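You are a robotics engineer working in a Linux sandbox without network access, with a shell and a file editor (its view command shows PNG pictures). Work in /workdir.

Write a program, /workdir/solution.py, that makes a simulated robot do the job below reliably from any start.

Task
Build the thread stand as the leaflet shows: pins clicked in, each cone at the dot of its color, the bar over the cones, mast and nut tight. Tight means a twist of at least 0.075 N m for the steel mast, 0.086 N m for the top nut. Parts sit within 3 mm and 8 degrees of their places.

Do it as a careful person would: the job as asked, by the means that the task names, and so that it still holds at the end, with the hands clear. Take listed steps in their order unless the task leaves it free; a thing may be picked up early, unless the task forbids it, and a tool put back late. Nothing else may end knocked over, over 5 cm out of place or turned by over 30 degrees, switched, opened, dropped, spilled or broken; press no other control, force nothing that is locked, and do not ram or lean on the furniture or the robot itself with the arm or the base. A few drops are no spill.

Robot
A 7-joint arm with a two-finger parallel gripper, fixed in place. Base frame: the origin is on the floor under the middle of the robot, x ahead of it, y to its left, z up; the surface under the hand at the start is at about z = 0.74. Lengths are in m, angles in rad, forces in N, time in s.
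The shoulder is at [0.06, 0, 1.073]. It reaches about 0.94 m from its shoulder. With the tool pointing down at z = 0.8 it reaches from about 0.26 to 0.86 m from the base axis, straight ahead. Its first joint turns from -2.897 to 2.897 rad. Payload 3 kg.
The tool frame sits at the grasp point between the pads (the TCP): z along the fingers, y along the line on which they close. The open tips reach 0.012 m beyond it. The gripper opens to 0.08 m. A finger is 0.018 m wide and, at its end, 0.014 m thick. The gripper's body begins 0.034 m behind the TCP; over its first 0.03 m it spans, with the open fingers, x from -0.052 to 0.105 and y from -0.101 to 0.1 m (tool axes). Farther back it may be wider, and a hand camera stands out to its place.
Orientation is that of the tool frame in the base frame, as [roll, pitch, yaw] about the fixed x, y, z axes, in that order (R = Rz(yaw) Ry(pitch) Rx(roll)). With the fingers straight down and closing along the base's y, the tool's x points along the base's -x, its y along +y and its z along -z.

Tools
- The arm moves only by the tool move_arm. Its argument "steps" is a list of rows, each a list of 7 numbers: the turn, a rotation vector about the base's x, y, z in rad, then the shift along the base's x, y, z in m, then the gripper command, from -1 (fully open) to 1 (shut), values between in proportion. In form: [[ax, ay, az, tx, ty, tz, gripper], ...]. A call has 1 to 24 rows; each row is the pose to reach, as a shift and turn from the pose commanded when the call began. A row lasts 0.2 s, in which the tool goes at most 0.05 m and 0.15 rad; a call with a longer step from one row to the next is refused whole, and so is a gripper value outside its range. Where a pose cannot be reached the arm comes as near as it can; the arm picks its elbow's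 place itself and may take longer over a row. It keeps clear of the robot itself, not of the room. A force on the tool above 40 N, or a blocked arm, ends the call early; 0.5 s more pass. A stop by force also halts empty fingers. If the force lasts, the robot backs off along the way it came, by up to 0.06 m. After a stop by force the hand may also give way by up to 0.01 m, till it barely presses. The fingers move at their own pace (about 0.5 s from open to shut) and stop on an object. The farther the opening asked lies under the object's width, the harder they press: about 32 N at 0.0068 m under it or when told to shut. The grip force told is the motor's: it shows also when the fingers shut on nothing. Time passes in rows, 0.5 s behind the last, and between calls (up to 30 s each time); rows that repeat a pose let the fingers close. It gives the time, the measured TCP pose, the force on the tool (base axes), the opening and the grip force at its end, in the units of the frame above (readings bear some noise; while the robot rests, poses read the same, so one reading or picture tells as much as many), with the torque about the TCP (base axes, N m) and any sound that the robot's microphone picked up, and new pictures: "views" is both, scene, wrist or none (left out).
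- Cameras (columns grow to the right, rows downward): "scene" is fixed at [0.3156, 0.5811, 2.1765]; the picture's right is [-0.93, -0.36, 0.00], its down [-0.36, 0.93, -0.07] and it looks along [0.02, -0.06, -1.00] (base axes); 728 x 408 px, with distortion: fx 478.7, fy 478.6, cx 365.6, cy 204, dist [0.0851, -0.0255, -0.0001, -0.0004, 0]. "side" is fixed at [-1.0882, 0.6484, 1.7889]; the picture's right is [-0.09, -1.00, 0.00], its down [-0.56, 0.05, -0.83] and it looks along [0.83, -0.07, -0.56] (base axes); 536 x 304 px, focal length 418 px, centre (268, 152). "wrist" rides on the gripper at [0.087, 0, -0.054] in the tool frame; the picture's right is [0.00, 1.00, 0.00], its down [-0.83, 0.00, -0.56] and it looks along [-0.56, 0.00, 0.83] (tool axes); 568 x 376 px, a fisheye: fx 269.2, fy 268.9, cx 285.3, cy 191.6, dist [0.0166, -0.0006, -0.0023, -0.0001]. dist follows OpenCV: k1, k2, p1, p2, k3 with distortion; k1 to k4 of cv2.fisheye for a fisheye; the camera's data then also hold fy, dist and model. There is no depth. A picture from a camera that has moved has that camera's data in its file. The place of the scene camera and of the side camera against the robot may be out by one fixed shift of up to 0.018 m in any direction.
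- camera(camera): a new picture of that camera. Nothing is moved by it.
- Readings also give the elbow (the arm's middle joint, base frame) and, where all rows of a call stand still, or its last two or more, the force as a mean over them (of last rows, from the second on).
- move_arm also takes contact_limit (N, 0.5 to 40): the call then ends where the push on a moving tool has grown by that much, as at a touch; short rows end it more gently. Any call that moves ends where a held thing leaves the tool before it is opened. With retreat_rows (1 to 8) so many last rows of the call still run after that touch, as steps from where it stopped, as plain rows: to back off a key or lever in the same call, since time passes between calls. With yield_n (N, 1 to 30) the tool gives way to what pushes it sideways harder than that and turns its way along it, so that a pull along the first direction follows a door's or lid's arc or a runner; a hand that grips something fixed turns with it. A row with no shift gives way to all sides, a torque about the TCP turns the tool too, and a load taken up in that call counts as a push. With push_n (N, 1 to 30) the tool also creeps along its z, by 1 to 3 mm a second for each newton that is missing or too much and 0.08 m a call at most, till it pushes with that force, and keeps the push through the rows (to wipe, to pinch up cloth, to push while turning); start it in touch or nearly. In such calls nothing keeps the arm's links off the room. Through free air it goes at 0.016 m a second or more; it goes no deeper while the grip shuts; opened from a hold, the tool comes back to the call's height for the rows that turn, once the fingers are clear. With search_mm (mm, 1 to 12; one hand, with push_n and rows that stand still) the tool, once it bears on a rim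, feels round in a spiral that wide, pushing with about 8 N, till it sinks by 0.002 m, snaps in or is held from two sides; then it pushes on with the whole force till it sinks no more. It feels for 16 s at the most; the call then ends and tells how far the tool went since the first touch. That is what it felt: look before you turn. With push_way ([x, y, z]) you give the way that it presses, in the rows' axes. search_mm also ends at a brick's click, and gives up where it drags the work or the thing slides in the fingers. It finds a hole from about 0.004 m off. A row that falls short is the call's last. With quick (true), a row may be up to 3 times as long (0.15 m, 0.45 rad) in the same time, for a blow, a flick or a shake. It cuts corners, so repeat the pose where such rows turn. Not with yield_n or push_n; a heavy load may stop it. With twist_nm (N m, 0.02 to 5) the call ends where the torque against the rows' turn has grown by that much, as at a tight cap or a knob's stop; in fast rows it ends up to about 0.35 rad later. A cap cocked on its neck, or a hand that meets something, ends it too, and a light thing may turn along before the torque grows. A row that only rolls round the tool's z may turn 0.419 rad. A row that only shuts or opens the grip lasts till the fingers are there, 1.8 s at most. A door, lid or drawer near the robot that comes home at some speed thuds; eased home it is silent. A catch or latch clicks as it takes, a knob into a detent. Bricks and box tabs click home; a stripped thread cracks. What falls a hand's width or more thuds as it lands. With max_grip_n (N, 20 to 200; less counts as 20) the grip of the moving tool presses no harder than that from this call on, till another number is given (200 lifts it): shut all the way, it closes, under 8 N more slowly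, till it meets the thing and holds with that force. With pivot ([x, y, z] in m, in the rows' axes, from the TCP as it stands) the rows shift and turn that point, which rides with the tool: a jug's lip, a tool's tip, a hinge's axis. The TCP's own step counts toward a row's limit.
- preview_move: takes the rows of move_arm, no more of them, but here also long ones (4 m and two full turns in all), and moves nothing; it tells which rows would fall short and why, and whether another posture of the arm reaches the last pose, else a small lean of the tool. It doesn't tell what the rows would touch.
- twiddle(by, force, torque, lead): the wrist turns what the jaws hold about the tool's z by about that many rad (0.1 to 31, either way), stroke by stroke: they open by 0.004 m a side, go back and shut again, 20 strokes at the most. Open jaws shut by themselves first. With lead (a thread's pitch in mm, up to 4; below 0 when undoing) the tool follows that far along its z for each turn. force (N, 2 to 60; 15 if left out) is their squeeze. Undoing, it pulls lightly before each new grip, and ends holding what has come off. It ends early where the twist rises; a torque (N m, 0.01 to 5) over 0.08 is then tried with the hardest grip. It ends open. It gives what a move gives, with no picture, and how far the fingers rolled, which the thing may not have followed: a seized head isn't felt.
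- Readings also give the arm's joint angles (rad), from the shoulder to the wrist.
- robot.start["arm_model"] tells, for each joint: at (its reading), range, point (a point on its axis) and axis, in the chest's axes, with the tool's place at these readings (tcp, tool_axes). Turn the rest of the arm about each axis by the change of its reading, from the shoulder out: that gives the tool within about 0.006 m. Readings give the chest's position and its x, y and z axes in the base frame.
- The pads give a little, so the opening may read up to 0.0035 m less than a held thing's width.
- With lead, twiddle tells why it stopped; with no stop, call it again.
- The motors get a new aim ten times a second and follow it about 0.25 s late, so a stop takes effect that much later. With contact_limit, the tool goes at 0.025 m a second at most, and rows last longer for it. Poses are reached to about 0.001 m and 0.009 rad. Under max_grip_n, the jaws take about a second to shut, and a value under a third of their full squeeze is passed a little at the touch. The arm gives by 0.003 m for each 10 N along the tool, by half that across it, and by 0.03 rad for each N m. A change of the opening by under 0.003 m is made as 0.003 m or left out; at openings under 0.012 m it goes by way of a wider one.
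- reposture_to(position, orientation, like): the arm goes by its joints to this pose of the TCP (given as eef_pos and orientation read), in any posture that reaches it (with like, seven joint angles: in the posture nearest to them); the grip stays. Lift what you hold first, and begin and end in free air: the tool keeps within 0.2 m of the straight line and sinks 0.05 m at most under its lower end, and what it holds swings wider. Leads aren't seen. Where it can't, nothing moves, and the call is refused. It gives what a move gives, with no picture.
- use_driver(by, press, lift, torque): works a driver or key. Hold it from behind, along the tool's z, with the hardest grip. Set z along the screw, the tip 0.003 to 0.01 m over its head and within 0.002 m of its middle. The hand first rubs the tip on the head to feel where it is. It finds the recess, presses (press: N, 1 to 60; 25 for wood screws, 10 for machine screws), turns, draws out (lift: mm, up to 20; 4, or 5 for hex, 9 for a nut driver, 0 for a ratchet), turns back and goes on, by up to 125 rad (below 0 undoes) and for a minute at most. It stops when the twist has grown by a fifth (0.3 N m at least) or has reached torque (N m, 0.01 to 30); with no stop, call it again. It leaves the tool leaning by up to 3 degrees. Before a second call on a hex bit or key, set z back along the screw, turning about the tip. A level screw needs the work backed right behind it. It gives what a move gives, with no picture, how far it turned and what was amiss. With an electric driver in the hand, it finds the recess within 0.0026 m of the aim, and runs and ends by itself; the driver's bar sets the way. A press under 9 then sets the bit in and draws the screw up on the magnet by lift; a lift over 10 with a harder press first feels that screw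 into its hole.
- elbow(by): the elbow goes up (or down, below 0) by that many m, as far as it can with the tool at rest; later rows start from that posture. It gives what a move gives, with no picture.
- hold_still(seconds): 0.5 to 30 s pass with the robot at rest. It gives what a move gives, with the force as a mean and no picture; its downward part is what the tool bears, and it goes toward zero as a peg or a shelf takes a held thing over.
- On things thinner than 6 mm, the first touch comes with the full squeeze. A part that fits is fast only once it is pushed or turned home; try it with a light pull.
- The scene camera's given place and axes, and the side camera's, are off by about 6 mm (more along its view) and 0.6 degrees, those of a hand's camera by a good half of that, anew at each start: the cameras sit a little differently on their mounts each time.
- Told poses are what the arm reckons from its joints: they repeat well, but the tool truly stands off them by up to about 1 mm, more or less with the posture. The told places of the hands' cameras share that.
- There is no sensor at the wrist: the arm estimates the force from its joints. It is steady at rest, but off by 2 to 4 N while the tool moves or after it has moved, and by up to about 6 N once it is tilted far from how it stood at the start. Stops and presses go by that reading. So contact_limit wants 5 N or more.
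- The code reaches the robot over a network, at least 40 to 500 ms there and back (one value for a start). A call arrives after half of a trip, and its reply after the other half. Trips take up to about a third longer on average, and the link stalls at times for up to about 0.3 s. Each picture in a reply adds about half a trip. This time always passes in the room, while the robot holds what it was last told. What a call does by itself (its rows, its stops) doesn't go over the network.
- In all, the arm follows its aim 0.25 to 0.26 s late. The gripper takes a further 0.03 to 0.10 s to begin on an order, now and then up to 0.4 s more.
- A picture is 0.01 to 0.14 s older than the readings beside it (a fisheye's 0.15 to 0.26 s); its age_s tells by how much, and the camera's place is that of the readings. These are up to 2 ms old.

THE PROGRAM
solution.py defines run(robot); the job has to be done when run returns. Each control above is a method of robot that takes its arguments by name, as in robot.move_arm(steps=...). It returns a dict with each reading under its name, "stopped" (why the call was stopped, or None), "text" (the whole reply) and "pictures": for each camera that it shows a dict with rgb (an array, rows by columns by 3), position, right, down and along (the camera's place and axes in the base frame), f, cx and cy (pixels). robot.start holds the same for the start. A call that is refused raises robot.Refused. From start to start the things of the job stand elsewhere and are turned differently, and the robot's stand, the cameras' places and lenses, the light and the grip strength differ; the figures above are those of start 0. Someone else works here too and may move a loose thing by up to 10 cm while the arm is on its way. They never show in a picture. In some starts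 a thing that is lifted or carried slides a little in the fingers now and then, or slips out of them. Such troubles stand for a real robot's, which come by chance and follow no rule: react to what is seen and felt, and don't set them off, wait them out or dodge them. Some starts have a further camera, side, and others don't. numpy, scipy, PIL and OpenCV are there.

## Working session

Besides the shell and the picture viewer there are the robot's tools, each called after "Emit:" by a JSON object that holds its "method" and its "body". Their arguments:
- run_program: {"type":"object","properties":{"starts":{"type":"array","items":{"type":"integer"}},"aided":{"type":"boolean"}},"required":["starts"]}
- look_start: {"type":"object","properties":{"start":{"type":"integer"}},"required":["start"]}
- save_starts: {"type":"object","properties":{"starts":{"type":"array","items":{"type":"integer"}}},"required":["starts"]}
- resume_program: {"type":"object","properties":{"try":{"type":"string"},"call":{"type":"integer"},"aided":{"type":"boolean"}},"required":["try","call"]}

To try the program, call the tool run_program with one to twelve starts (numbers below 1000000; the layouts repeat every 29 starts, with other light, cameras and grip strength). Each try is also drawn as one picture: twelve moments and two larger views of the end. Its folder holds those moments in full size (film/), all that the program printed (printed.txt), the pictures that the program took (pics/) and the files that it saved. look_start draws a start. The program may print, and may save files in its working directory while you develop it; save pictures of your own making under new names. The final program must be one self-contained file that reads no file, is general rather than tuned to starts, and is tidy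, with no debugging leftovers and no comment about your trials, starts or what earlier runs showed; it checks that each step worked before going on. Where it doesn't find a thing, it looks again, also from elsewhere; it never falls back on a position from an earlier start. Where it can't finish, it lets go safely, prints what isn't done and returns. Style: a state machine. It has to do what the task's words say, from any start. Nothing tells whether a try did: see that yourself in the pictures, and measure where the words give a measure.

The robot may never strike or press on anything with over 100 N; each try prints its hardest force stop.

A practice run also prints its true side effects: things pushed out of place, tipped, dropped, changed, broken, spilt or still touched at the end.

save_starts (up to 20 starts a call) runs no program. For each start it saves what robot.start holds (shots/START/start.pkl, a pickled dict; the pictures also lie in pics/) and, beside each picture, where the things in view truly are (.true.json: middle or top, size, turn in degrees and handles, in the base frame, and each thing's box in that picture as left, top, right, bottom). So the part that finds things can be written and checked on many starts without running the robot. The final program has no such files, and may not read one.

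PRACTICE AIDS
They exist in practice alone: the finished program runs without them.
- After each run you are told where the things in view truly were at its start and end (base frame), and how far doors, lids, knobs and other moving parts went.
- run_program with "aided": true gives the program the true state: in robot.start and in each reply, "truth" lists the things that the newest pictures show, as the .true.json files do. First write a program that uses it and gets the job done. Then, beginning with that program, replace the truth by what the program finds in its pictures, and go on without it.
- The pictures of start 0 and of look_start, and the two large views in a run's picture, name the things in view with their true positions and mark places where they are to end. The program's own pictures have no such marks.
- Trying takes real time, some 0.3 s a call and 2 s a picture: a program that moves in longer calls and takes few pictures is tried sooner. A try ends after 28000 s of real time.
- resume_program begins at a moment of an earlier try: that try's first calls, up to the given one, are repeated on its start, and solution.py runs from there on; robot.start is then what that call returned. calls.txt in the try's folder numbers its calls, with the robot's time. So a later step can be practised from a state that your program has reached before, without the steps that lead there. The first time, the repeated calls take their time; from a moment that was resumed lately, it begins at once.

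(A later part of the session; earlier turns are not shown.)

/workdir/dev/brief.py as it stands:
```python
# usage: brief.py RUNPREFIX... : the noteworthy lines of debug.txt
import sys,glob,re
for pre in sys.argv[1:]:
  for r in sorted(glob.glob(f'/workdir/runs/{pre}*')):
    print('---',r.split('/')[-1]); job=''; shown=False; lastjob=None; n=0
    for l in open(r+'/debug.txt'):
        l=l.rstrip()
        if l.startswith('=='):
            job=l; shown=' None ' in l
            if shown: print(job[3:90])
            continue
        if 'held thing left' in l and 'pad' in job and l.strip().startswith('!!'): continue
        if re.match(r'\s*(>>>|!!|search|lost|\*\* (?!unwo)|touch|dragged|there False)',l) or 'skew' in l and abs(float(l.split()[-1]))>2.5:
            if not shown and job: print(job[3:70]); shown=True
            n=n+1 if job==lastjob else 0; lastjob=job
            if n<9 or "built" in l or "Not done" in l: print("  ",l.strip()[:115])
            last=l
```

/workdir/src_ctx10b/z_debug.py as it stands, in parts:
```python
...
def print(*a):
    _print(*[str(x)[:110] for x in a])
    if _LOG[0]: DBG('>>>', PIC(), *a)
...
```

```bash
cd /workdir && cat src/a_head.py src/z_debug.py dev/resume.py
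```

```text
"""Builds the thread stand: mast, pins, felt pads, cone holders, cones, guide bar, top nut.

The hand camera maps the table and is calibrated on the holes and dots of the base plate. A state
machine then takes the parts one by one: it looks again, plans a grip that is free of collisions,
carries the part over, fits it by feel, and checks the result before it goes on.
"""
import copy
import functools
import itertools
import re
from dataclasses import dataclass, replace
from enum import Enum, auto

import cv2
import numpy as np
from scipy.optimize import least_squares
from scipy.spatial import KDTree
from scipy.spatial.transform import Rotation

# ---------------------------------------------------------------- the kit (m)

TABLE = 0.740
PLATE = TABLE + 0.014                       # top of the base plate
RACK = TABLE + 0.034                        # top of the rack that holds the pins and the mast
IN_RACK = TABLE + 0.006                     # the floor of its holes
IN_HOLE = PLATE - 0.005                     # where a pin bears in the base before it clicks in
SIZE = {"base": (0.330, 0.104), "rack": (0.226, 0.056), "bar": (0.280, 0.018)}
STATIONS = (-0.125, -0.055, 0.055, 0.125)   # pin holes and bar eyelets, along the row
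DOT_OFFSET = -0.040                         # the colour dots lie beside the holes
RACK_PINS = (-0.089, -0.047, -0.005, 0.037)
RACK_MAST = 0.089
LEAFLET_SIZE = (0.42, 0.30)
LEAFLET_LEAN = np.radians(30)

HEIGHT = {"pad": 0.008, "holder": 0.032, "cone": 0.113, "nut": 0.015, "bar": 0.010,
          "pin": 0.085, "mast": 0.225, "base": 0.014, "rack": 0.034}
RADIUS = {"pad": 0.027, "holder": 0.016, "cone": 0.0255, "nut": 0.0135,
          "pin": 0.0045, "mast": 0.006}
PROFILE = {     # heights over the underside, and the radii there
    "pin": ((0.0, 0.0099, 0.0101, 0.085), (0.0035, 0.0035, 0.0045, 0.0045)),
    "mast": ((0.0, 0.0199, 0.0201, 0.2049, 0.2051, 0.225), (0.008, 0.008, 0.006, 0.006, 0.003, 0.003)),
    "cone": ((0.0, 0.1029, 0.1031, 0.113), (0.0255, 0.0185, 0.011, 0.011)),
    "holder": ((0.0, 0.032), (0.016, 0.011)),
    "pad": ((0.0, 0.008), (0.027, 0.027)),
    "nut": ((0.0, 0.015), (0.0135, 0.0135)),
}
LYING = {"pin": np.radians(90), "mast": np.radians(90.6), "cone": np.radians(94),   # the lean of a part on its side
         "holder": np.radians(99), "pad": np.radians(90), "nut": np.radians(90)}
RODS = {"pin": (0.036, 0.080), "mast": (0.103, 0.193)}      # the stretch of each that shows best
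DISCS = ("pad", "nut")                                      # flat and red
GREYS = ("pin", "mast", "holder")


@dataclass(frozen=True)
class Handling:
    """How a kind of part is held and where it goes. Heights are those of its underside."""
    hold_at: float      # the grasp point, above the underside
    opening: float      # of the jaws, to pass round it
    width: float        # between the jaws when it is held
    squeeze: float      # the opening asked for, to hold it
    entry: float        # where it first meets its pin, hole or thread
    release: float      # where it is let go
    seat: float         # where it ends


HANDLING = {
    "mast": Handling(0.1955, 0.036, 0.012, 0.0, PLATE + 0.014, PLATE, PLATE),
    "pin": Handling(0.0765, 0.026, 0.009, 0.0, PLATE, PLATE - 0.010, PLATE - 0.010),
    "pad": Handling(0.0135, 0.070, 0.048, 0.048, PLATE + 0.075, PLATE + 0.032, PLATE),
    "holder": Handling(0.024, 0.046, 0.027, 0.0, PLATE + 0.075, PLATE + 0.021, PLATE + 0.008),
    "cone": Handling(0.092, 0.056, 0.039, 0.0, PLATE + 0.075, PLATE + 0.008, PLATE + 0.008),
    "bar": Handling(0.0147, 0.036, 0.018, 0.0, PLATE + 0.225, PLATE + 0.205, PLATE + 0.205),
    "nut": Handling(0.017, 0.045, 0.027, 0.0, PLATE + 0.225, PLATE + 0.215, PLATE + 0.215),
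}
ORDER = ("mast", "pin", "pad", "holder", "cone", "bar", "nut")      # the steps of the leaflet
PLACES = {kind: (0.0,) if kind in ("mast", "bar", "nut") else STATIONS for kind in ORDER}
LYING_HOLDS = {     # grasp points along a fallen part, the best first
    "mast": (0.125, 0.100, 0.145, 0.075, 0.170, 0.045), "pin": (0.072, 0.060, 0.045, 0.020),
    "cone": (0.088, 0.075), "holder": (0.018,), "pad": (0.004,), "nut": (0.0075,),
}
THREAD_PITCH = {"mast": 1.25, "nut": 1.0}   # mm
THREAD_LENGTH = 0.005                       # from the first touch until it is tight
DRAG_OPENING = 0.012                        # of the jaws, when the fingertips slide a flat part along
TIGHT, TIGHT_ENOUGH = 0.15, 0.11            # N m: aimed at, and accepted where the jaws slip; the task asks for less

UP = np.array([0.0, 0.0, 1.0])
CAMERA_AT = np.array([0.087, 0.0, -0.054])  # the hand camera in the tool's frame, and its right, down, along
CAMERA_AXES = np.array([[0.0, 1.0, 0.0], [-0.83, 0.0, -0.56], [-0.56, 0.0, 0.83]])


class Setback(Exception):
    """A step did not go as planned."""


def best_of(options):
    """Of some pairs (merit, choice), the one with the highest merit; (0, None) if there are none."""
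    return max(options, key=lambda option: option[0], default=(0.0, None))


def ranked(options):
    """Of some pairs (merit, choice), the choices that have any merit, the best first."""
    return [choice for merit, choice in sorted(options, key=lambda option: -option[0]) if merit > 0]


def unit(vector):
    return vector / np.linalg.norm(vector, axis=-1, keepdims=True)


def heading(angle):
    return np.stack([np.cos(angle), np.sin(angle)], -1)


def turn2(angle):
    return np.array([[np.cos(angle), -np.sin(angle)], [np.sin(angle), np.cos(angle)]])


def wrap(angle):
    return (angle + np.pi) % (2 * np.pi) - np.pi


def lift(xy, z):
    """Points of the plane, raised to the height z."""
    xy = np.asarray(xy, float)
    return np.concatenate([xy, np.broadcast_to(z, xy.shape[:-1])[..., None]], -1)


def circle(count):
    angles = np.arange(count) * 2 * np.pi / count
    return np.stack([np.cos(angles), np.sin(angles)], -1)


def pointing(yaw, tilt=0.0):
    """Tool axes: fingers down, the camera looking along yaw, the fingers leant that way by tilt."""
    return Rotation.from_euler("ZY", [yaw, -tilt]).as_matrix() @ np.diag([-1.0, 1.0, -1.0])



_N = [0, 0]
np.set_printoptions(precision=2, suppress=True, linewidth=200)
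_LOG = [None]
def DBG(*a):
    t = ' '.join(str(round(float(x), 4) if isinstance(x, (float, np.floating)) else x) for x in a).replace('np.float64', '').replace('array', '')
    if _LOG[0]: _LOG[0].write(t + '\n'); _LOG[0].flush()
    else: _print(t)
import builtins
_print = builtins.print
def print(*a):
    _print(*[str(x)[:110] for x in a])
    if _LOG[0]: DBG('>>>', PIC(), *a)
def PIC(): return f'c{_N[0]}/p{_N[1]}'
def SWIVEL(b):
    q = b.arm.reply['joint angles']; pose = b.arm.pose; po = b.planner.posture(pose)
    if po is None: return 'unreach'
    line = unit(po.wrist - b.planner.shoulder); e = np.array(b.arm.reply['elbow']) - b.planner.shoulder
    up = unit(UP - line * line[2]); return 'swivel %.0f' % np.degrees(np.arctan2(e @ np.cross(up, line), e @ up))
class _Counting:
    def __init__(s, r): s.r = r; s.start = r.start; s.Refused = getattr(r, 'Refused', Exception)
    def __getattr__(s, n):
        f = getattr(s.r, n)
        def g(**k):
            _N[0] += 1
            if n == 'move_arm' and _DROP[0] is not None and len(k['steps']) > _DROP[0]:
                j, _DROP[0] = _DROP[0], None
                rows = [list(r) for r in k['steps'][:j + 3]]; shut = rows[0][6]
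                rows += [list(rows[-1]) for _ in range(j + 3 - len(rows))]
                for r in rows[j:]: r[6] = 1 - _DROP[1] / 0.04
                o = f(steps=rows, views='none'); DBG('   ** DROP', PIC(), o.get('heard'), o['eef_pos'])
                o = f(steps=[[0, 0, 0, 0, 0, 0, shut]] * 3, views='none'); _N[0] += 1
                o['stopped'] = 'the held thing left the tool'
                return o
            if n == 'move_arm' and _DROP[0] is not None: _DROP[0] -= len(k['steps'])
            o = f(**k)
            for t in o.get('truth') or []:
                if t['name'] != 'x' and _LOG[0]:
                    with open('truth.jsonl', 'a') as h: h.write(json.dumps([_N[1], t]) + '\n')
            if 'wrist' in (o.get('pictures') or {}): _N[1] += 1; o['pictures']['wrist']['_n'] = _N[1]
            if 'out of reach' in o['text'] and n != 'elbow': DBG('   !!', _N[0], n, 'out of reach', o['joint angles'])
            if 'left the tool' in o['text'] and 'contact_limit' in k: DBG('   !!', _N[0], n, 'left tool in touch move')
            if _N[0] >= _UNTIL: raise _Stop()
            if o.get('heard') and o['heard'] != 'snap' or o.get('stopped') and 'contact_limit' not in k and 'push_n' not in k and n == 'move_arm': DBG('   !!', _N[0], n, o.get('heard'), o.get('stopped'))
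            return o
        return g
_DROP = [None, 0.0]
_DROPS = {}     # (kind, n-th carry) -> share of the way
_CARRIES = {}
import json
_hover, _follow = Builder.hover, Arm.follow
def _hover2(b, *a):
    key = (b.load.kind, _CARRIES.get(b.load.kind, 0))
    if getattr(b.load, 'seen', None) is None:
        b.load.seen = True; _CARRIES[key[0]] = key[1] + 1
        if key in _DROPS: b.arm.share = _DROPS[key]; _DROP[1] = HANDLING[key[0]].opening
    return _hover(b, *a)
def _follow2(arm, legs, **k):
    share = arm.__dict__.pop('share', None)
    if share is not None: _DROP[0] = int(share * sum(len(l) // 2 + 2 for l in legs if len(l) > 1))
    return _follow(arm, legs, **k)
Builder.hover, Arm.follow = _hover2, _follow2
import pickle, sys, types, io, base64, zlib
_CL = [Scene, Thing, Pose, Load, Job, Planner, Arm, Builder, State]
class _P(pickle.Pickler):
    def persistent_id(s, o):
        if isinstance(o, type) and o in _CL: return o.__name__
        if isinstance(o, State): return 'State.' + o.name
        if isinstance(o, _Counting): return 'None'
        if isinstance(o, View): return '_view(%r, %r)' % (o.picture.get('_n'), o.gap)
    def reducer_override(s, o):
        if type(o) in _CL and not isinstance(o, State):
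            d = dict(o.__dict__)
            if type(o) is Arm: d['reply'] = {k: v for k, v in d['reply'].items() if k != 'pictures'}
            return (object.__new__, (type(o),), d)
        return NotImplemented
class _U(pickle.Unpickler):
    def persistent_load(s, p): return eval(p)
def _view(n, gap):
    v = object.__new__(View); v.picture = {'_n': n}; v.gap = gap; return v
def _revive(b, root):
    import glob
    F = sorted(glob.glob(root + '/pics/*_wrist.png'), key=lambda f: int(f.split('/')[-1].split('_')[0]))
    for _, v in getattr(b, 'tour', []):
        n = v.picture['_n']; p = json.load(open(F[n].replace('.png', '.json'))); p['rgb'] = cv2.imread(F[n])[..., ::-1].copy(); p['_n'] = n
        v.__init__(p, b.scene.mount, b.scene.table, v.gap)
    b.root = root
    if not hasattr(b.scene, 'kit'):
        c = copy.copy(b.scene); c.kit = []; c.fitted = []; c.map([v for _, v in b.tour]); b.scene.kit = c.loose
    b.views = []
    for o, d in ((b, dict(screwed=0.005, alignments=0, vain_grips=[])), (b.scene, dict(slack=None, skew=0.0))):
        for k, v in d.items(): o.__dict__.setdefault(k, v)
def _dump(o):
    f = io.BytesIO(); _P(f).dump(o); return f.getvalue()
def _load(b): return _U(io.BytesIO(b)).load()
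def CHECKPOINT(b, state):
    if _LOG[0]:
        with open('states.pkl', 'ab') as f: pickle.dump((_N[0], state.name, _dump(b), _N[1]), f)
_RESUME = None
_UNTIL = 1e9
class _Stop(Exception): pass
def run(robot):
    try: _run(robot)
    except _Stop: pass
def _run(robot):
    _LOG[0] = open('debug.txt', 'w')
    r = _Counting(robot)
    if 'SETUP' in globals(): SETUP(robot)
    if _RESUME is None:
        return EXPERIMENT(Builder(r)) if 'EXPERIMENT' in globals() else Builder(r).run()
    n, name, blob, p = pickle.loads(zlib.decompress(base64.b64decode(_RESUME)))
    b = _load(blob); _revive(b, getattr(b, 'root', _ROOT)); b.arm.robot = r; b.arm.reply = robot.start; _N[0] = n
    if 'EXPERIMENT' in globals(): return EXPERIMENT(b)
    b.run(State[name])

def SURVEYED(b):
    c = b.scene
    DBG('survey', PIC(), *[f"{t.kind[:4]}({t.xy[0]:.3f},{t.xy[1]:.3f}" + (f",{np.degrees(t.yaw):.0f})" if t.yaw else f",z{t.foot:.3f})" if t.foot > 0.741 else ")") for t in c.things()[:3] + c.loose])
def CHOSEN(b, merit):
    j = b.job; az = b.planner.polar
    DBG(f'== {j.thing.kind} {j.station} from {j.thing.xy.round(3)} r {az(j.thing.xy)[0]:.2f} tilt {np.degrees(j.pick.tilt):.0f}/{np.degrees(j.place.tilt):.0f} lean {np.degrees(j.thing.lean):.0f} merit {merit:.2f} rel {np.degrees(wrap(j.pick.yaw - az(j.thing.xy)[1])):.0f} -> {np.degrees(wrap(j.place.yaw - az(j.place.position)[1])):.0f}', j.place.position[:2] if j.station is None else '')
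# usage: resume.py RUN [CALL [STATE] [experiment.py]] : builds solution.py that goes on from that checkpoint
import sys,pickle,glob,base64,zlib,subprocess
def states(run):
    f=open(glob.glob(f'/workdir/runs/{run}*')[0]+'/states.pkl','rb'); L=[]
    while True:
        try: L.append(pickle.load(f))
        except EOFError: return L
if __name__=='__main__':
    L=states(sys.argv[1])
    if len(sys.argv)<3: print(' '.join(f'{n}:{s[:4]}' for n,s,_,_ in L)); sys.exit()
    c=int(sys.argv[2]); want=[a for a in sys.argv[3:] if a.isupper()]
    item=[x for x in L if x[0]<=c and (not want or x[1]==want[0])][-1]
    subprocess.run('/workdir/dev/build.sh')
    with open('/workdir/solution.py','a') as f:
        f.write('\n_RESUME = %r\n'%base64.b64encode(zlib.compress(pickle.dumps(item))))
        f.write('_ROOT = %r\n'%glob.glob(f'/workdir/runs/{sys.argv[1]}*')[0])
        for a in sys.argv[3:]:
            if a.startswith('until='): f.write(f'_UNTIL = {a[6:]}\n')
            if a.endswith('.py'): f.write(open(a).read())
    print('resume at call',item[0],item[1])
```

```bash
cd /workdir && cp solution.py solution_051.py.bak && dev/build.sh && echo "Builder.MOST_SETBACKS = 1" >> solution.py && cat src/f_arm.py && head -3 runs/051_start218/calls.txt && ls runs/051_start218/pics | wc -l
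```

```text
2703 solution.py

# ---------------------------------------------------------------- moving the arm

class Arm:
    """Moves the tool to absolute poses, by keeping track of the pose last commanded."""

    FELL_SHORT = "the arm fell short"

    def __init__(self, robot):
        self.robot = robot
        self.opening = 0.08
        self.sounds = ""
        self.read(robot.start)
        self.aim_at_reading()

    def read(self, reply):
        self.reply = reply
        self.position = np.array(reply["eef_pos"], float)
        self.axes = Rotation.from_euler("xyz", reply["orientation"]).as_matrix()
        self.width = reply["gripper_width"]
        self.joints = np.array(reply["joint angles"], float)
        self.sounds += str(reply.get("heard") or "")

    def clicked(self):
        return "snap" in self.sounds or "click" in self.sounds

    def feels_grip(self):
        return self.reply["grasp_force"] > 0.8

    def aim_at_reading(self):
        self.aim, self.aim_axes = self.position, self.axes

    def astray(self):
        turn = Rotation.from_matrix(self.aim_axes @ self.axes.T).magnitude()
        return "out of reach" in self.reply["text"] or np.linalg.norm(self.aim - self.position) > 0.02 or turn > 0.08

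    @property
    def pose(self):
        x, y, _ = self.axes.T
        yaw = np.arctan2(-y[0], y[1])
        return Pose(self.position, yaw, np.arctan2(-x[2], -x[:2] @ heading(yaw)))

    def spaced(self, frames, step):
        """The way from the present aim through the frames (position, axes), in rows of at most step."""
        path = [(self.aim, self.aim_axes)]
        for position, axes in frames:
            start, start_axes = path[-1]
            turn = Rotation.from_matrix(axes @ start_axes.T).as_rotvec()
            count = max(1, int(np.ceil(max(np.linalg.norm(position - start) / step, np.linalg.norm(turn) / 0.14))))
            path += [(start + share * (position - start), Rotation.from_rotvec(share * turn).as_matrix() @ start_axes)
                     for share in np.arange(1, count + 1) / count]
        return path[1:]

    def run(self, frames, step=0.04, views="none", **options):
        """Goes through the frames. Returns why it stopped early, or None.

        The robot at times takes softly held felt for lost; the move goes on as long as the jaws still feel it.
        """
        path, stopped = self.spaced(frames, step), None
        for _ in range(60):
            part, path = path[:21], path[21:]
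            rows = [[*Rotation.from_matrix(axes @ self.aim_axes.T).as_rotvec(), *(position - self.aim),
                     1 - self.opening / 0.04] for position, axes in part]
            reply = self.robot.move_arm(steps=np.array(rows).tolist(), views="none" if path else views, **options)
            self.read(reply)
            self.aim, self.aim_axes = part[-1]
            stopped = reply["stopped"] or ("push_n" not in options and self.astray() and self.FELL_SHORT) or None
            if stopped == self.FELL_SHORT: DBG('   ** short', PIC(), (self.aim - self.position) * 1e3, Rotation.from_matrix(self.aim_axes @ self.axes.T).as_rotvec(), len(rows), reply['text'][:150].replace('\n', ' '))
            if stopped or "push_n" in options:
                self.aim_at_reading()
            lost_in_row = re.search(r"row (\d+).*left the tool", stopped or "")
            if lost_in_row and self.opening > 0 and self.feels_grip():
                path = self.spaced(part[min(int(lost_in_row[1]), len(part)) - 1:] + path, step)
            elif stopped or not path:
                break
        return stopped

    def line(self, position=None, axes=None, rest=0, **options):
        """Goes straight to a position and turns to the axes, then rests for so many rows."""
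        frame = (self.aim if position is None else position, self.aim_axes if axes is None else axes)
        return self.run([frame] * (1 + rest), **options)

    def shift(self, dz, **options):
        """Goes up or down by dz."""
        return self.line(self.aim + dz * UP, **options)

    def withdraw(self):
        """Lifts the open hand a little, which also lets go of any push that the arm still kept up."""
        self.shift(0.018, step=0.01, rest=2)
        self.aim_at_reading()

    def follow(self, legs, **options):
        """Follows a route's legs, with a short halt at each corner."""
        frames = []
        for leg in legs:
            last = frames[-1] if frames else (self.aim, self.aim_axes)
            if len(leg) > 1 or np.linalg.norm(leg[0].position - last[0]) > 0.002:
                poses = [leg[0], *leg[1:-1:2], leg[-1], leg[-1]]
                frames += [(pose.position, pose.axes) for pose in poses]
        goal = legs[-1][-1]
        return self.run(frames + [(goal.position, goal.axes)] * 2, **options)

    def set_jaws(self, opening, rest=2, **options):
        """Felt gives way in jerks, each of which ends the call, so the order is repeated till it is carried out."""
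        self.opening = opening
        for _ in range(4):
            if not self.line(rest=rest, **options):
                break

    def steer(self, point, target, axes, heights, **options):
        """Lowers a point of the tool (in its frame) over the target, through the heights.

        The joints stick a little, so each step takes up what the readings show is still amiss. The force
        estimate jumps at times, so a stop counts only when it comes again at the same step.
        """
        for index, z in enumerate(heights):
            gain = 1.0 if index == 0 else 0.8
            for _ in range(2):
                turn = Rotation.from_matrix(axes @ self.axes.T).as_rotvec() * (gain if index < 2 else 0.0)
                turned = Rotation.from_rotvec(turn).as_matrix()
                error = lift(target, z) - (self.position + turned @ self.axes @ point)
                stopped = self.line(self.aim + error * [gain, gain, 1.0], turned @ self.aim_axes,
                                    step=0.015, rest=1, **options)
                if not stopped:
                    break
                DBG('   ** steer', index, PIC(), self.reply['ft_force'], stopped[:90])
            if stopped:
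                return stopped
        return None

    def turn_about(self, xy, angle, **options):
        """Swings the tool round the upright line through xy."""
        centre = lift(xy, 0.0)
        turns = Rotation.from_rotvec(np.outer(np.linspace(0, angle, int(abs(angle) / 0.12) + 2)[1:], UP)).as_matrix()
        return self.run([(centre + turn @ (self.aim - centre), turn @ self.aim_axes) for turn in turns], **options)

    def twiddle(self, by, pitch):
        """Screws in what is between the jaws. Returns how far the fingers rolled, and the twist that ended it."""
        self.read(self.robot.twiddle(by=by, force=15, torque=TIGHT, lead=pitch))
        self.aim_at_reading()
        self.opening = self.width
        rolled, why = abs(self.reply["fingers rolled"]), self.reply["stopped"] or ""
        if "torque asked for" in why:
            return rolled, TIGHT
        slipped = re.search(r"at about ([\d.]+) N m", why)
        return rolled, float(slipped[1]) if slipped else 0.0

    def ease_wrist(self, least, most):
        """Turns the last joint back from the end of its range, where it would hold up the whole arm."""
        if not least + 0.1 < self.joints[6] < most - 0.1:
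            back = np.clip(self.joints[6], least + 0.5, most - 0.5) - self.joints[6]
            self.line(axes=self.axes @ Rotation.from_euler("z", back).as_matrix())

    def raise_elbow(self):
        self.read(self.robot.elbow(by=0.3))

    def twisted(self):
        """Whether the upper arm has wound itself far from its plain posture."""
        return abs(self.joints[2]) > 1.05

    def straighten(self, pose):
        """Goes by the joints to a pose that faces away from the robot, in the plain posture."""
        orientation = Rotation.from_matrix(pose.axes).as_euler("xyz")
        try:
            self.read(self.robot.reposture_to(position=pose.position.tolist(), orientation=orientation.tolist(),
                                              like=[float(pose.yaw), 0.2, 0.0, 1.6, 0.0, 1.3, 0.0]))
        except self.robot.Refused:
            DBG('   ** refused')
            self.raise_elbow()
        self.aim_at_reading()
1 1.2 s move_arm
2 4.5 s move_arm
3 7.7 s move_arm
864
```

Emit:
{"method": "run_program", "body": {"starts": [218,224,221,223]}}

```text
start 218: the program crashed; ended at 531 s after 120 calls; force stops 0; side effects: none; picture: runs/052_start218/film.png
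truly, at the start (base frame, m): thread stand base middle [0.505, 0.317, 0.754], turned -45.0 degrees; felt pad middle [0.269, 0.436, 0.744], turned 61.0 degrees; cone holder middle [0.318, 0.374, 0.756], turned -126.0 degrees; yellow thread cone middle [0.713, 0.068, 0.796], turned 110.0 degrees; felt pad middle [0.15, 0.646, 0.744], turned -18.0 degrees; cone holder middle [0.202, 0.499, 0.756], turned -35.0 degrees; green thread cone middle [0.635, 0.126, 0.796], turned 105.0 degrees; felt pad middle [0.366, 0.508, 0.744], turned 9.0 degrees; cone holder middle [0.456, 0.213, 0.756], turned -39.0 degrees; red thread cone middle [0.556, 0.035, 0.796], turned -103.0 degrees; felt pad middle [0.313, 0.768, 0.744], turned -45.0 degrees; cone holder middle [0.649, 0.405, 0.756], turned 121.0 degrees; blue thread cone middle [0.755, 0.324, 0.796], turned 63.0 degrees; thread guide bar middle [0.359, 0.217, 0.745], turned -39.0 degrees; spool pin middle [0.465, 0.547, 0.788], turned -60.0 degrees; spool pin middle [0.444, 0.583, 0.788], turned -60.0 degrees
truly, at the end (base frame, m): thread stand base middle [0.506, 0.316, 0.754], turned -45.0 degrees; felt pad middle [0.269, 0.436, 0.744], turned 61.0 degrees; cone holder middle [0.318, 0.374, 0.756], turned -126.0 degrees; yellow thread cone middle [0.713, 0.068, 0.796], turned 110.0 degrees; felt pad middle [0.15, 0.646, 0.744], turned -18.0 degrees; cone holder middle [0.202, 0.499, 0.756], turned -35.0 degrees; green thread cone middle [0.635, 0.126, 0.796], turned 105.0 degrees; felt pad middle [0.366, 0.508, 0.744], turned 9.0 degrees; cone holder middle [0.456, 0.213, 0.756], turned -39.0 degrees; red thread cone middle [0.556, 0.035, 0.796], turned -103.0 degrees; felt pad middle [0.313, 0.768, 0.744], turned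 -45.0 degrees; cone holder middle [0.649, 0.405, 0.756], turned 121.0 degrees; blue thread cone middle [0.755, 0.324, 0.796], turned 63.0 degrees; thread guide bar middle [0.359, 0.217, 0.745], turned -39.0 degrees; spool pin middle [0.465, 0.547, 0.788], turned -60.0 degrees; spool pin middle [0.529, 0.441, 0.745], turned -82.0 degrees
carry: the pin slipped out of the fingers
Traceback (most recent call last):
  File "solution.py", line 2685, in run
    try: _run(robot)
         ~~~~^^^^^^^
  File "solution.py", line 2692, in _run
    return EXPERIMENT(Builder(r)) if 'EXPERIMENT' in globals() else Builder(r).run()
                                                                    ~~~~~~~~~~~~~~^^
  File "solution.py", line 1746, in run
    state = getattr(self, state.name.lower())()
  File "solution.py", line 1995, in choose
    if self.plan_righting(thing):
       ~~~~~~~~~~~~~~~~~~^^^^^^^
  File "solution.py", line 2074, in plan_righting
    for way in [in_place()] * (thing.foot == IN_HOLE) + ways:
               ~~~~~~~~~~~~~^~~~~~~~~~~~~~~~~~~~~~~~~
TypeError: can't multiply sequence by non-int of type 'numpy.bool'

start 224: the program ran to its end; ended at 1585 s after 542 calls; force stops 0; side effects: none; picture: runs/052_start224/film.png
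truly, at the start (base frame, m): thread stand base middle [0.473, 0.455, 0.754], turned -50.0 degrees; felt pad middle [0.456, 0.711, 0.744], turned -5.0 degrees; cone holder middle [0.116, 0.537, 0.756], turned -1.0 degrees; yellow thread cone middle [0.754, 0.09, 0.796], turned -141.0 degrees; felt pad middle [0.139, 0.684, 0.744], turned 69.0 degrees; cone holder middle [0.312, 0.456, 0.756], turned 171.0 degrees; green thread cone middle [0.635, 0.212, 0.796], turned 42.0 degrees; felt pad middle [0.547, 0.607, 0.744], turned -6.0 degrees; cone holder middle [0.255, 0.533, 0.756], turned 164.0 degrees; red thread cone middle [0.547, 0.18, 0.796], turned -52.0 degrees; felt pad middle [0.033, 0.714, 0.744], turned -108.0 degrees; cone holder middle [0.417, 0.332, 0.756], turned -124.0 degrees; blue thread cone middle [0.68, 0.304, 0.796], turned -121.0 degrees; thread guide bar middle [0.336, 0.311, 0.745], turned 131.0 degrees; spool pin middle [0.33, 0.688, 0.788], turned -43.0 degrees; spool pin middle [0.3, 0.717, 0.788], turned -43.0 degrees
truly, at the end (base frame, m): thread stand base middle [0.472, 0.455, 0.754], turned -50.0 degrees; felt pad middle [0.392, 0.551, 0.758], turned -144.0 degrees; cone holder middle [0.392, 0.551, 0.778], turned -21.0 degrees; yellow thread cone middle [0.392, 0.552, 0.818], turned -81.0 degrees; felt pad middle [0.508, 0.413, 0.758], turned -11.0 degrees; cone holder middle [0.508, 0.413, 0.778], turned 91.0 degrees; green thread cone middle [0.437, 0.497, 0.818], turned 102.0 degrees; felt pad middle [0.552, 0.359, 0.758], turned 165.0 degrees; cone holder middle [0.552, 0.359, 0.778], turned -165.0 degrees; red thread cone middle [0.508, 0.413, 0.818], turned -142.0 degrees; felt pad middle [0.437, 0.496, 0.758], turned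 -58.0 degrees; cone holder middle [0.437, 0.497, 0.778], turned -15.0 degrees; blue thread cone middle [0.552, 0.358, 0.818], turned -42.0 degrees; thread guide bar middle [0.473, 0.455, 0.964], turned 130.0 degrees; spool pin middle [0.508, 0.412, 0.787], turned 5.0 degrees; spool pin middle [0.392, 0.551, 0.787], turned -61.0 degrees
The stand is built.

start 221: the program ran to its end; ended at 1738 s after 615 calls; force stops 0; side effects: none; picture: runs/052_start221/film.png
truly, at the start (base frame, m): thread stand base middle [0.669, -0.017, 0.754], turned 63.0 degrees; felt pad middle [0.401, 0.431, 0.744], turned 154.0 degrees; cone holder middle [0.349, 0.338, 0.756], turned -27.0 degrees; yellow thread cone middle [0.569, -0.317, 0.796], turned -1.0 degrees; felt pad middle [0.547, 0.428, 0.744], turned -87.0 degrees; cone holder middle [0.496, -0.077, 0.756], turned -168.0 degrees; green thread cone middle [0.569, -0.241, 0.796], turned -96.0 degrees; felt pad middle [0.479, 0.046, 0.744], turned 21.0 degrees; cone holder middle [0.415, 0.183, 0.756], turned 171.0 degrees; red thread cone middle [0.405, -0.278, 0.796], turned -9.0 degrees; felt pad middle [0.502, 0.25, 0.744], turned 76.0 degrees; cone holder middle [0.481, -0.157, 0.756], turned 20.0 degrees; blue thread cone middle [0.756, -0.24, 0.796], turned 66.0 degrees; thread guide bar middle [0.414, -0.009, 0.745], turned -90.0 degrees; spool pin middle [0.725, 0.234, 0.788], turned -100.0 degrees; spool pin middle [0.732, 0.275, 0.788], turned -100.0 degrees
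truly, at the end (base frame, m): thread stand base middle [0.669, -0.018, 0.754], turned 63.0 degrees; felt pad middle [0.726, 0.094, 0.758], turned 99.0 degrees; cone holder middle [0.644, -0.067, 0.778], turned -164.0 degrees; yellow thread cone middle [0.614, -0.129, 0.818], turned 42.0 degrees; felt pad middle [0.613, -0.129, 0.758], turned -124.0 degrees; cone holder middle [0.725, 0.095, 0.778], turned -165.0 degrees; green thread cone middle [0.645, -0.067, 0.818], turned 136.0 degrees; felt pad middle [0.694, 0.031, 0.758], turned 104.0 degrees; cone holder middle [0.694, 0.031, 0.778], turned -177.0 degrees; red thread cone middle [0.694, 0.031, 0.818], turned 14.0 degrees; felt pad middle [0.645, -0.067, 0.758], turned -70.0 degrees; cone holder middle [0.613, -0.129, 0.778], turned 114.0 degrees; blue thread cone middle [0.726, 0.095, 0.818], turned 90.0 degrees; thread guide bar middle [0.669, -0.017, 0.964], turned -119.0 degrees; spool pin middle [0.694, 0.032, 0.787], turned -48.0 degrees; spool pin middle [0.644, -0.067, 0.787], turned 136.0 degrees
pick: the pad is no longer where it was
verify: the nut does not show in its place
The stand is built.

start 223: the program ran to its end; ended at 1889 s after 585 calls; force stops 0; side effects: none; picture: runs/052_start223/film.png
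truly, at the start (base frame, m): thread stand base middle [0.657, 0.398, 0.754], turned 135.0 degrees; felt pad middle [0.563, 0.269, 0.744], turned 53.0 degrees; cone holder middle [0.294, 0.424, 0.756], turned -88.0 degrees; yellow thread cone middle [0.788, 0.065, 0.796], turned 20.0 degrees; felt pad middle [0.142, 0.525, 0.744], turned 156.0 degrees; cone holder middle [0.385, 0.466, 0.756], turned 36.0 degrees; green thread cone middle [0.728, 0.186, 0.796], turned -49.0 degrees; felt pad middle [0.467, 0.391, 0.744], turned 54.0 degrees; cone holder middle [0.49, 0.29, 0.756], turned 118.0 degrees; red thread cone middle [0.601, 0.088, 0.796], turned -69.0 degrees; felt pad middle [0.218, 0.653, 0.744], turned -150.0 degrees; cone holder middle [0.598, 0.193, 0.756], turned -150.0 degrees; blue thread cone middle [0.812, 0.213, 0.796], turned 61.0 degrees; thread guide bar middle [0.441, 0.235, 0.745], turned -50.0 degrees; spool pin middle [0.452, 0.598, 0.788], turned -50.0 degrees; spool pin middle [0.425, 0.63, 0.788], turned -50.0 degrees
truly, at the end (base frame, m): thread stand base middle [0.657, 0.398, 0.754], turned 135.0 degrees; felt pad middle [0.696, 0.36, 0.758], turned -21.0 degrees; cone holder middle [0.745, 0.309, 0.778], turned 108.0 degrees; yellow thread cone middle [0.746, 0.309, 0.818], turned 15.0 degrees; felt pad middle [0.617, 0.437, 0.758], turned 154.0 degrees; cone holder middle [0.696, 0.359, 0.778], turned -20.0 degrees; green thread cone middle [0.697, 0.359, 0.818], turned -23.0 degrees; felt pad middle [0.745, 0.31, 0.758], turned -101.0 degrees; cone holder middle [0.617, 0.437, 0.778], turned 151.0 degrees; red thread cone middle [0.618, 0.436, 0.818], turned 6.0 degrees; felt pad middle [0.568, 0.487, 0.758], turned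 -127.0 degrees; cone holder middle [0.568, 0.486, 0.778], turned -105.0 degrees; blue thread cone middle [0.568, 0.488, 0.818], turned 36.0 degrees; thread guide bar middle [0.656, 0.398, 0.964], turned 132.0 degrees; spool pin middle [0.745, 0.31, 0.787], turned 153.0 degrees; spool pin middle [0.696, 0.359, 0.787], turned -83.0 degrees
inspect: the pad is no longer where it was
The stand is built.
```

```bash
cd /workdir && grep -nE '\] \* |\) \* \(.*(==| in |<|>)' src/[a-y]_*.py | grep -vE '\] \* \[|DBG' | cut -c1-190; python3 -c "import numpy; print(numpy.__version__)"; python3 dev/brief.py 052 | grep -v unwind
```

```text
src/b_view.py:48:        u, v = p["cx"] + p["f"] * x * scale, p["cy"] + p.get("fy", p["f"]) * y * scale
src/c_find.py:38:        return self.foot + HEIGHT[self.kind] * max(np.cos(self.lean), 0) + RADIUS.get(self.kind, 0) * np.sin(self.lean)
src/c_find.py:50:        return np.concatenate([self.on_axis(heights[end]) + radii[end] * ring for end in (0, -2, -1)])
src/c_find.py:174:    grid = np.dstack(np.meshgrid(*[np.arange(-half, half + 1) * cell] * 2))
src/d_measure.py:22:        profile = view.sample(lift(centre + spokes[:, None] * radii[:, None], z)) * channels
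src/d_measure.py:76:        yaw = np.arctan2((a[:, 0] * b[:, 1] - a[:, 1] * b[:, 0]).sum(), (a * b).sum())
src/d_measure.py:143:        total, weights = total + weight * np.sqrt(sides[0] * sides[1]), weights + weight
src/d_measure.py:163:    slots = [("pin", x) for x in RACK_PINS] + [("mast", RACK_MAST)] * has_mast
src/d_seek.py:81:    axes = lift(np.sin(leans)[:, None] * heading(yaws), np.cos(leans))
src/d_seek.py:114:        centres = (centres + noise[0] + noise[0, ..., :1] * axes * HEIGHT[kind] / 0.04).reshape(-1, 3)
src/e_plan.py:29:        stud = [[*thing.xy, HANDLING["mast"].entry - 0.004, 0.005]] * (kind == "base")
src/e_plan.py:56:        own[:, 0] -= np.clip(own[:, 0], 0, HEIGHT[thing.kind] * np.sin(thing.lean))
src/f_arm.py:81:        return self.run([frame] * (1 + rest), **options)
src/f_arm.py:101:        return self.run(frames + [(goal.position, goal.axes)] * 2, **options)
src/f_arm.py:119:                turn = Rotation.from_matrix(axes @ self.axes.T).as_rotvec() * (gain if index < 2 else 0.0)
src/g_scene.py:218:        xy = np.dstack(np.meshgrid(*map(np.arange, low, high, [0.003] * 2))).reshape(-1, 2)
src/g_scene.py:257:            lowest = [centres + share * HEIGHT[part.kind] * axes - np.outer(belly, UP) for share in (-0.3, 0.0, 0.3)]
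src/h_build.py:69:        left += [f"tightening the {self.scene.slack}"] * bool(self.scene.slack)
src/h_build.py:70:        left += ["turning the bar over the cones"] * bool(abs(self.scene.skew) > np.radians(8))
src/h_build.py:330:        pairings = itertools.permutations(things + [None] * (len(stations) - len(things)), len(stations))
src/h_build.py:391:        for way in [in_place()] * (thing.foot == IN_HOLE) + ways:
src/h_build.py:474:                return [([thing.middle + HEIGHT[thing.kind] / 2 * UP], circle(16))] * (thing.kind in DISCS)
src/h_build.py:726:        self.arm.steer(self.load.foot, self.job.thing.xy, pose.axes, [self.foot[2]] * 2)
src/h_build.py:780:            arm.steer(np.zeros(3), xy, pointing(arm.pose.yaw), [z] * 3)
src/h_build.py:806:            points = list(lift(part.xy + 1.3 * RADIUS[kind] * circle(6), part.top if kind != "mast" else 0.85))
2.3.5
--- 052_start218
pin -0.055 from [0.44 0.58] r 0.70 tilt -8/-8 lean 0 merit 0.70 rel
   !! 80 move_arm thud stopped in row 14: the held thing left the tool; the commanded pose is now the measured one
   >>> c81/p33 carry: the pin slipped out of the fingers
--- 052_start221
pad 0.125 from [0.4  0.43] r 0.55 tilt -4/-4 lean 0 merit 0.93 rel 
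   there False c248/p74
   >>> c248/p74 pick: the pad is no longer where it was
nut 0.0 from [ 0.36 -0.07] r 0.31 tilt -20/-20 lean 0 merit 0.58 re
   >>> c567/p170 verify: the nut does not show in its place
   >>> c615/p197 The stand is built.
--- 052_start223
pad 0.055 from [0.14 0.52] r 0.53 tilt -8/-8 lean 0 merit 0.74 rel 
   >>> c200/p61 inspect: the pad is no longer where it was
nut 0.0 from [0.43 0.16] r 0.41 tilt -12/-12 lean 0 merit 0.68 rel 
   done c582/p166 1883.3 skew -3.3
   >>> c585/p166 The stand is built.
--- 052_start224
nut 0.0 from [0.5  0.13] r 0.46 tilt -8/-8 lean 0 merit 0.68 rel -3
   >>> c542/p137 The stand is built.
```

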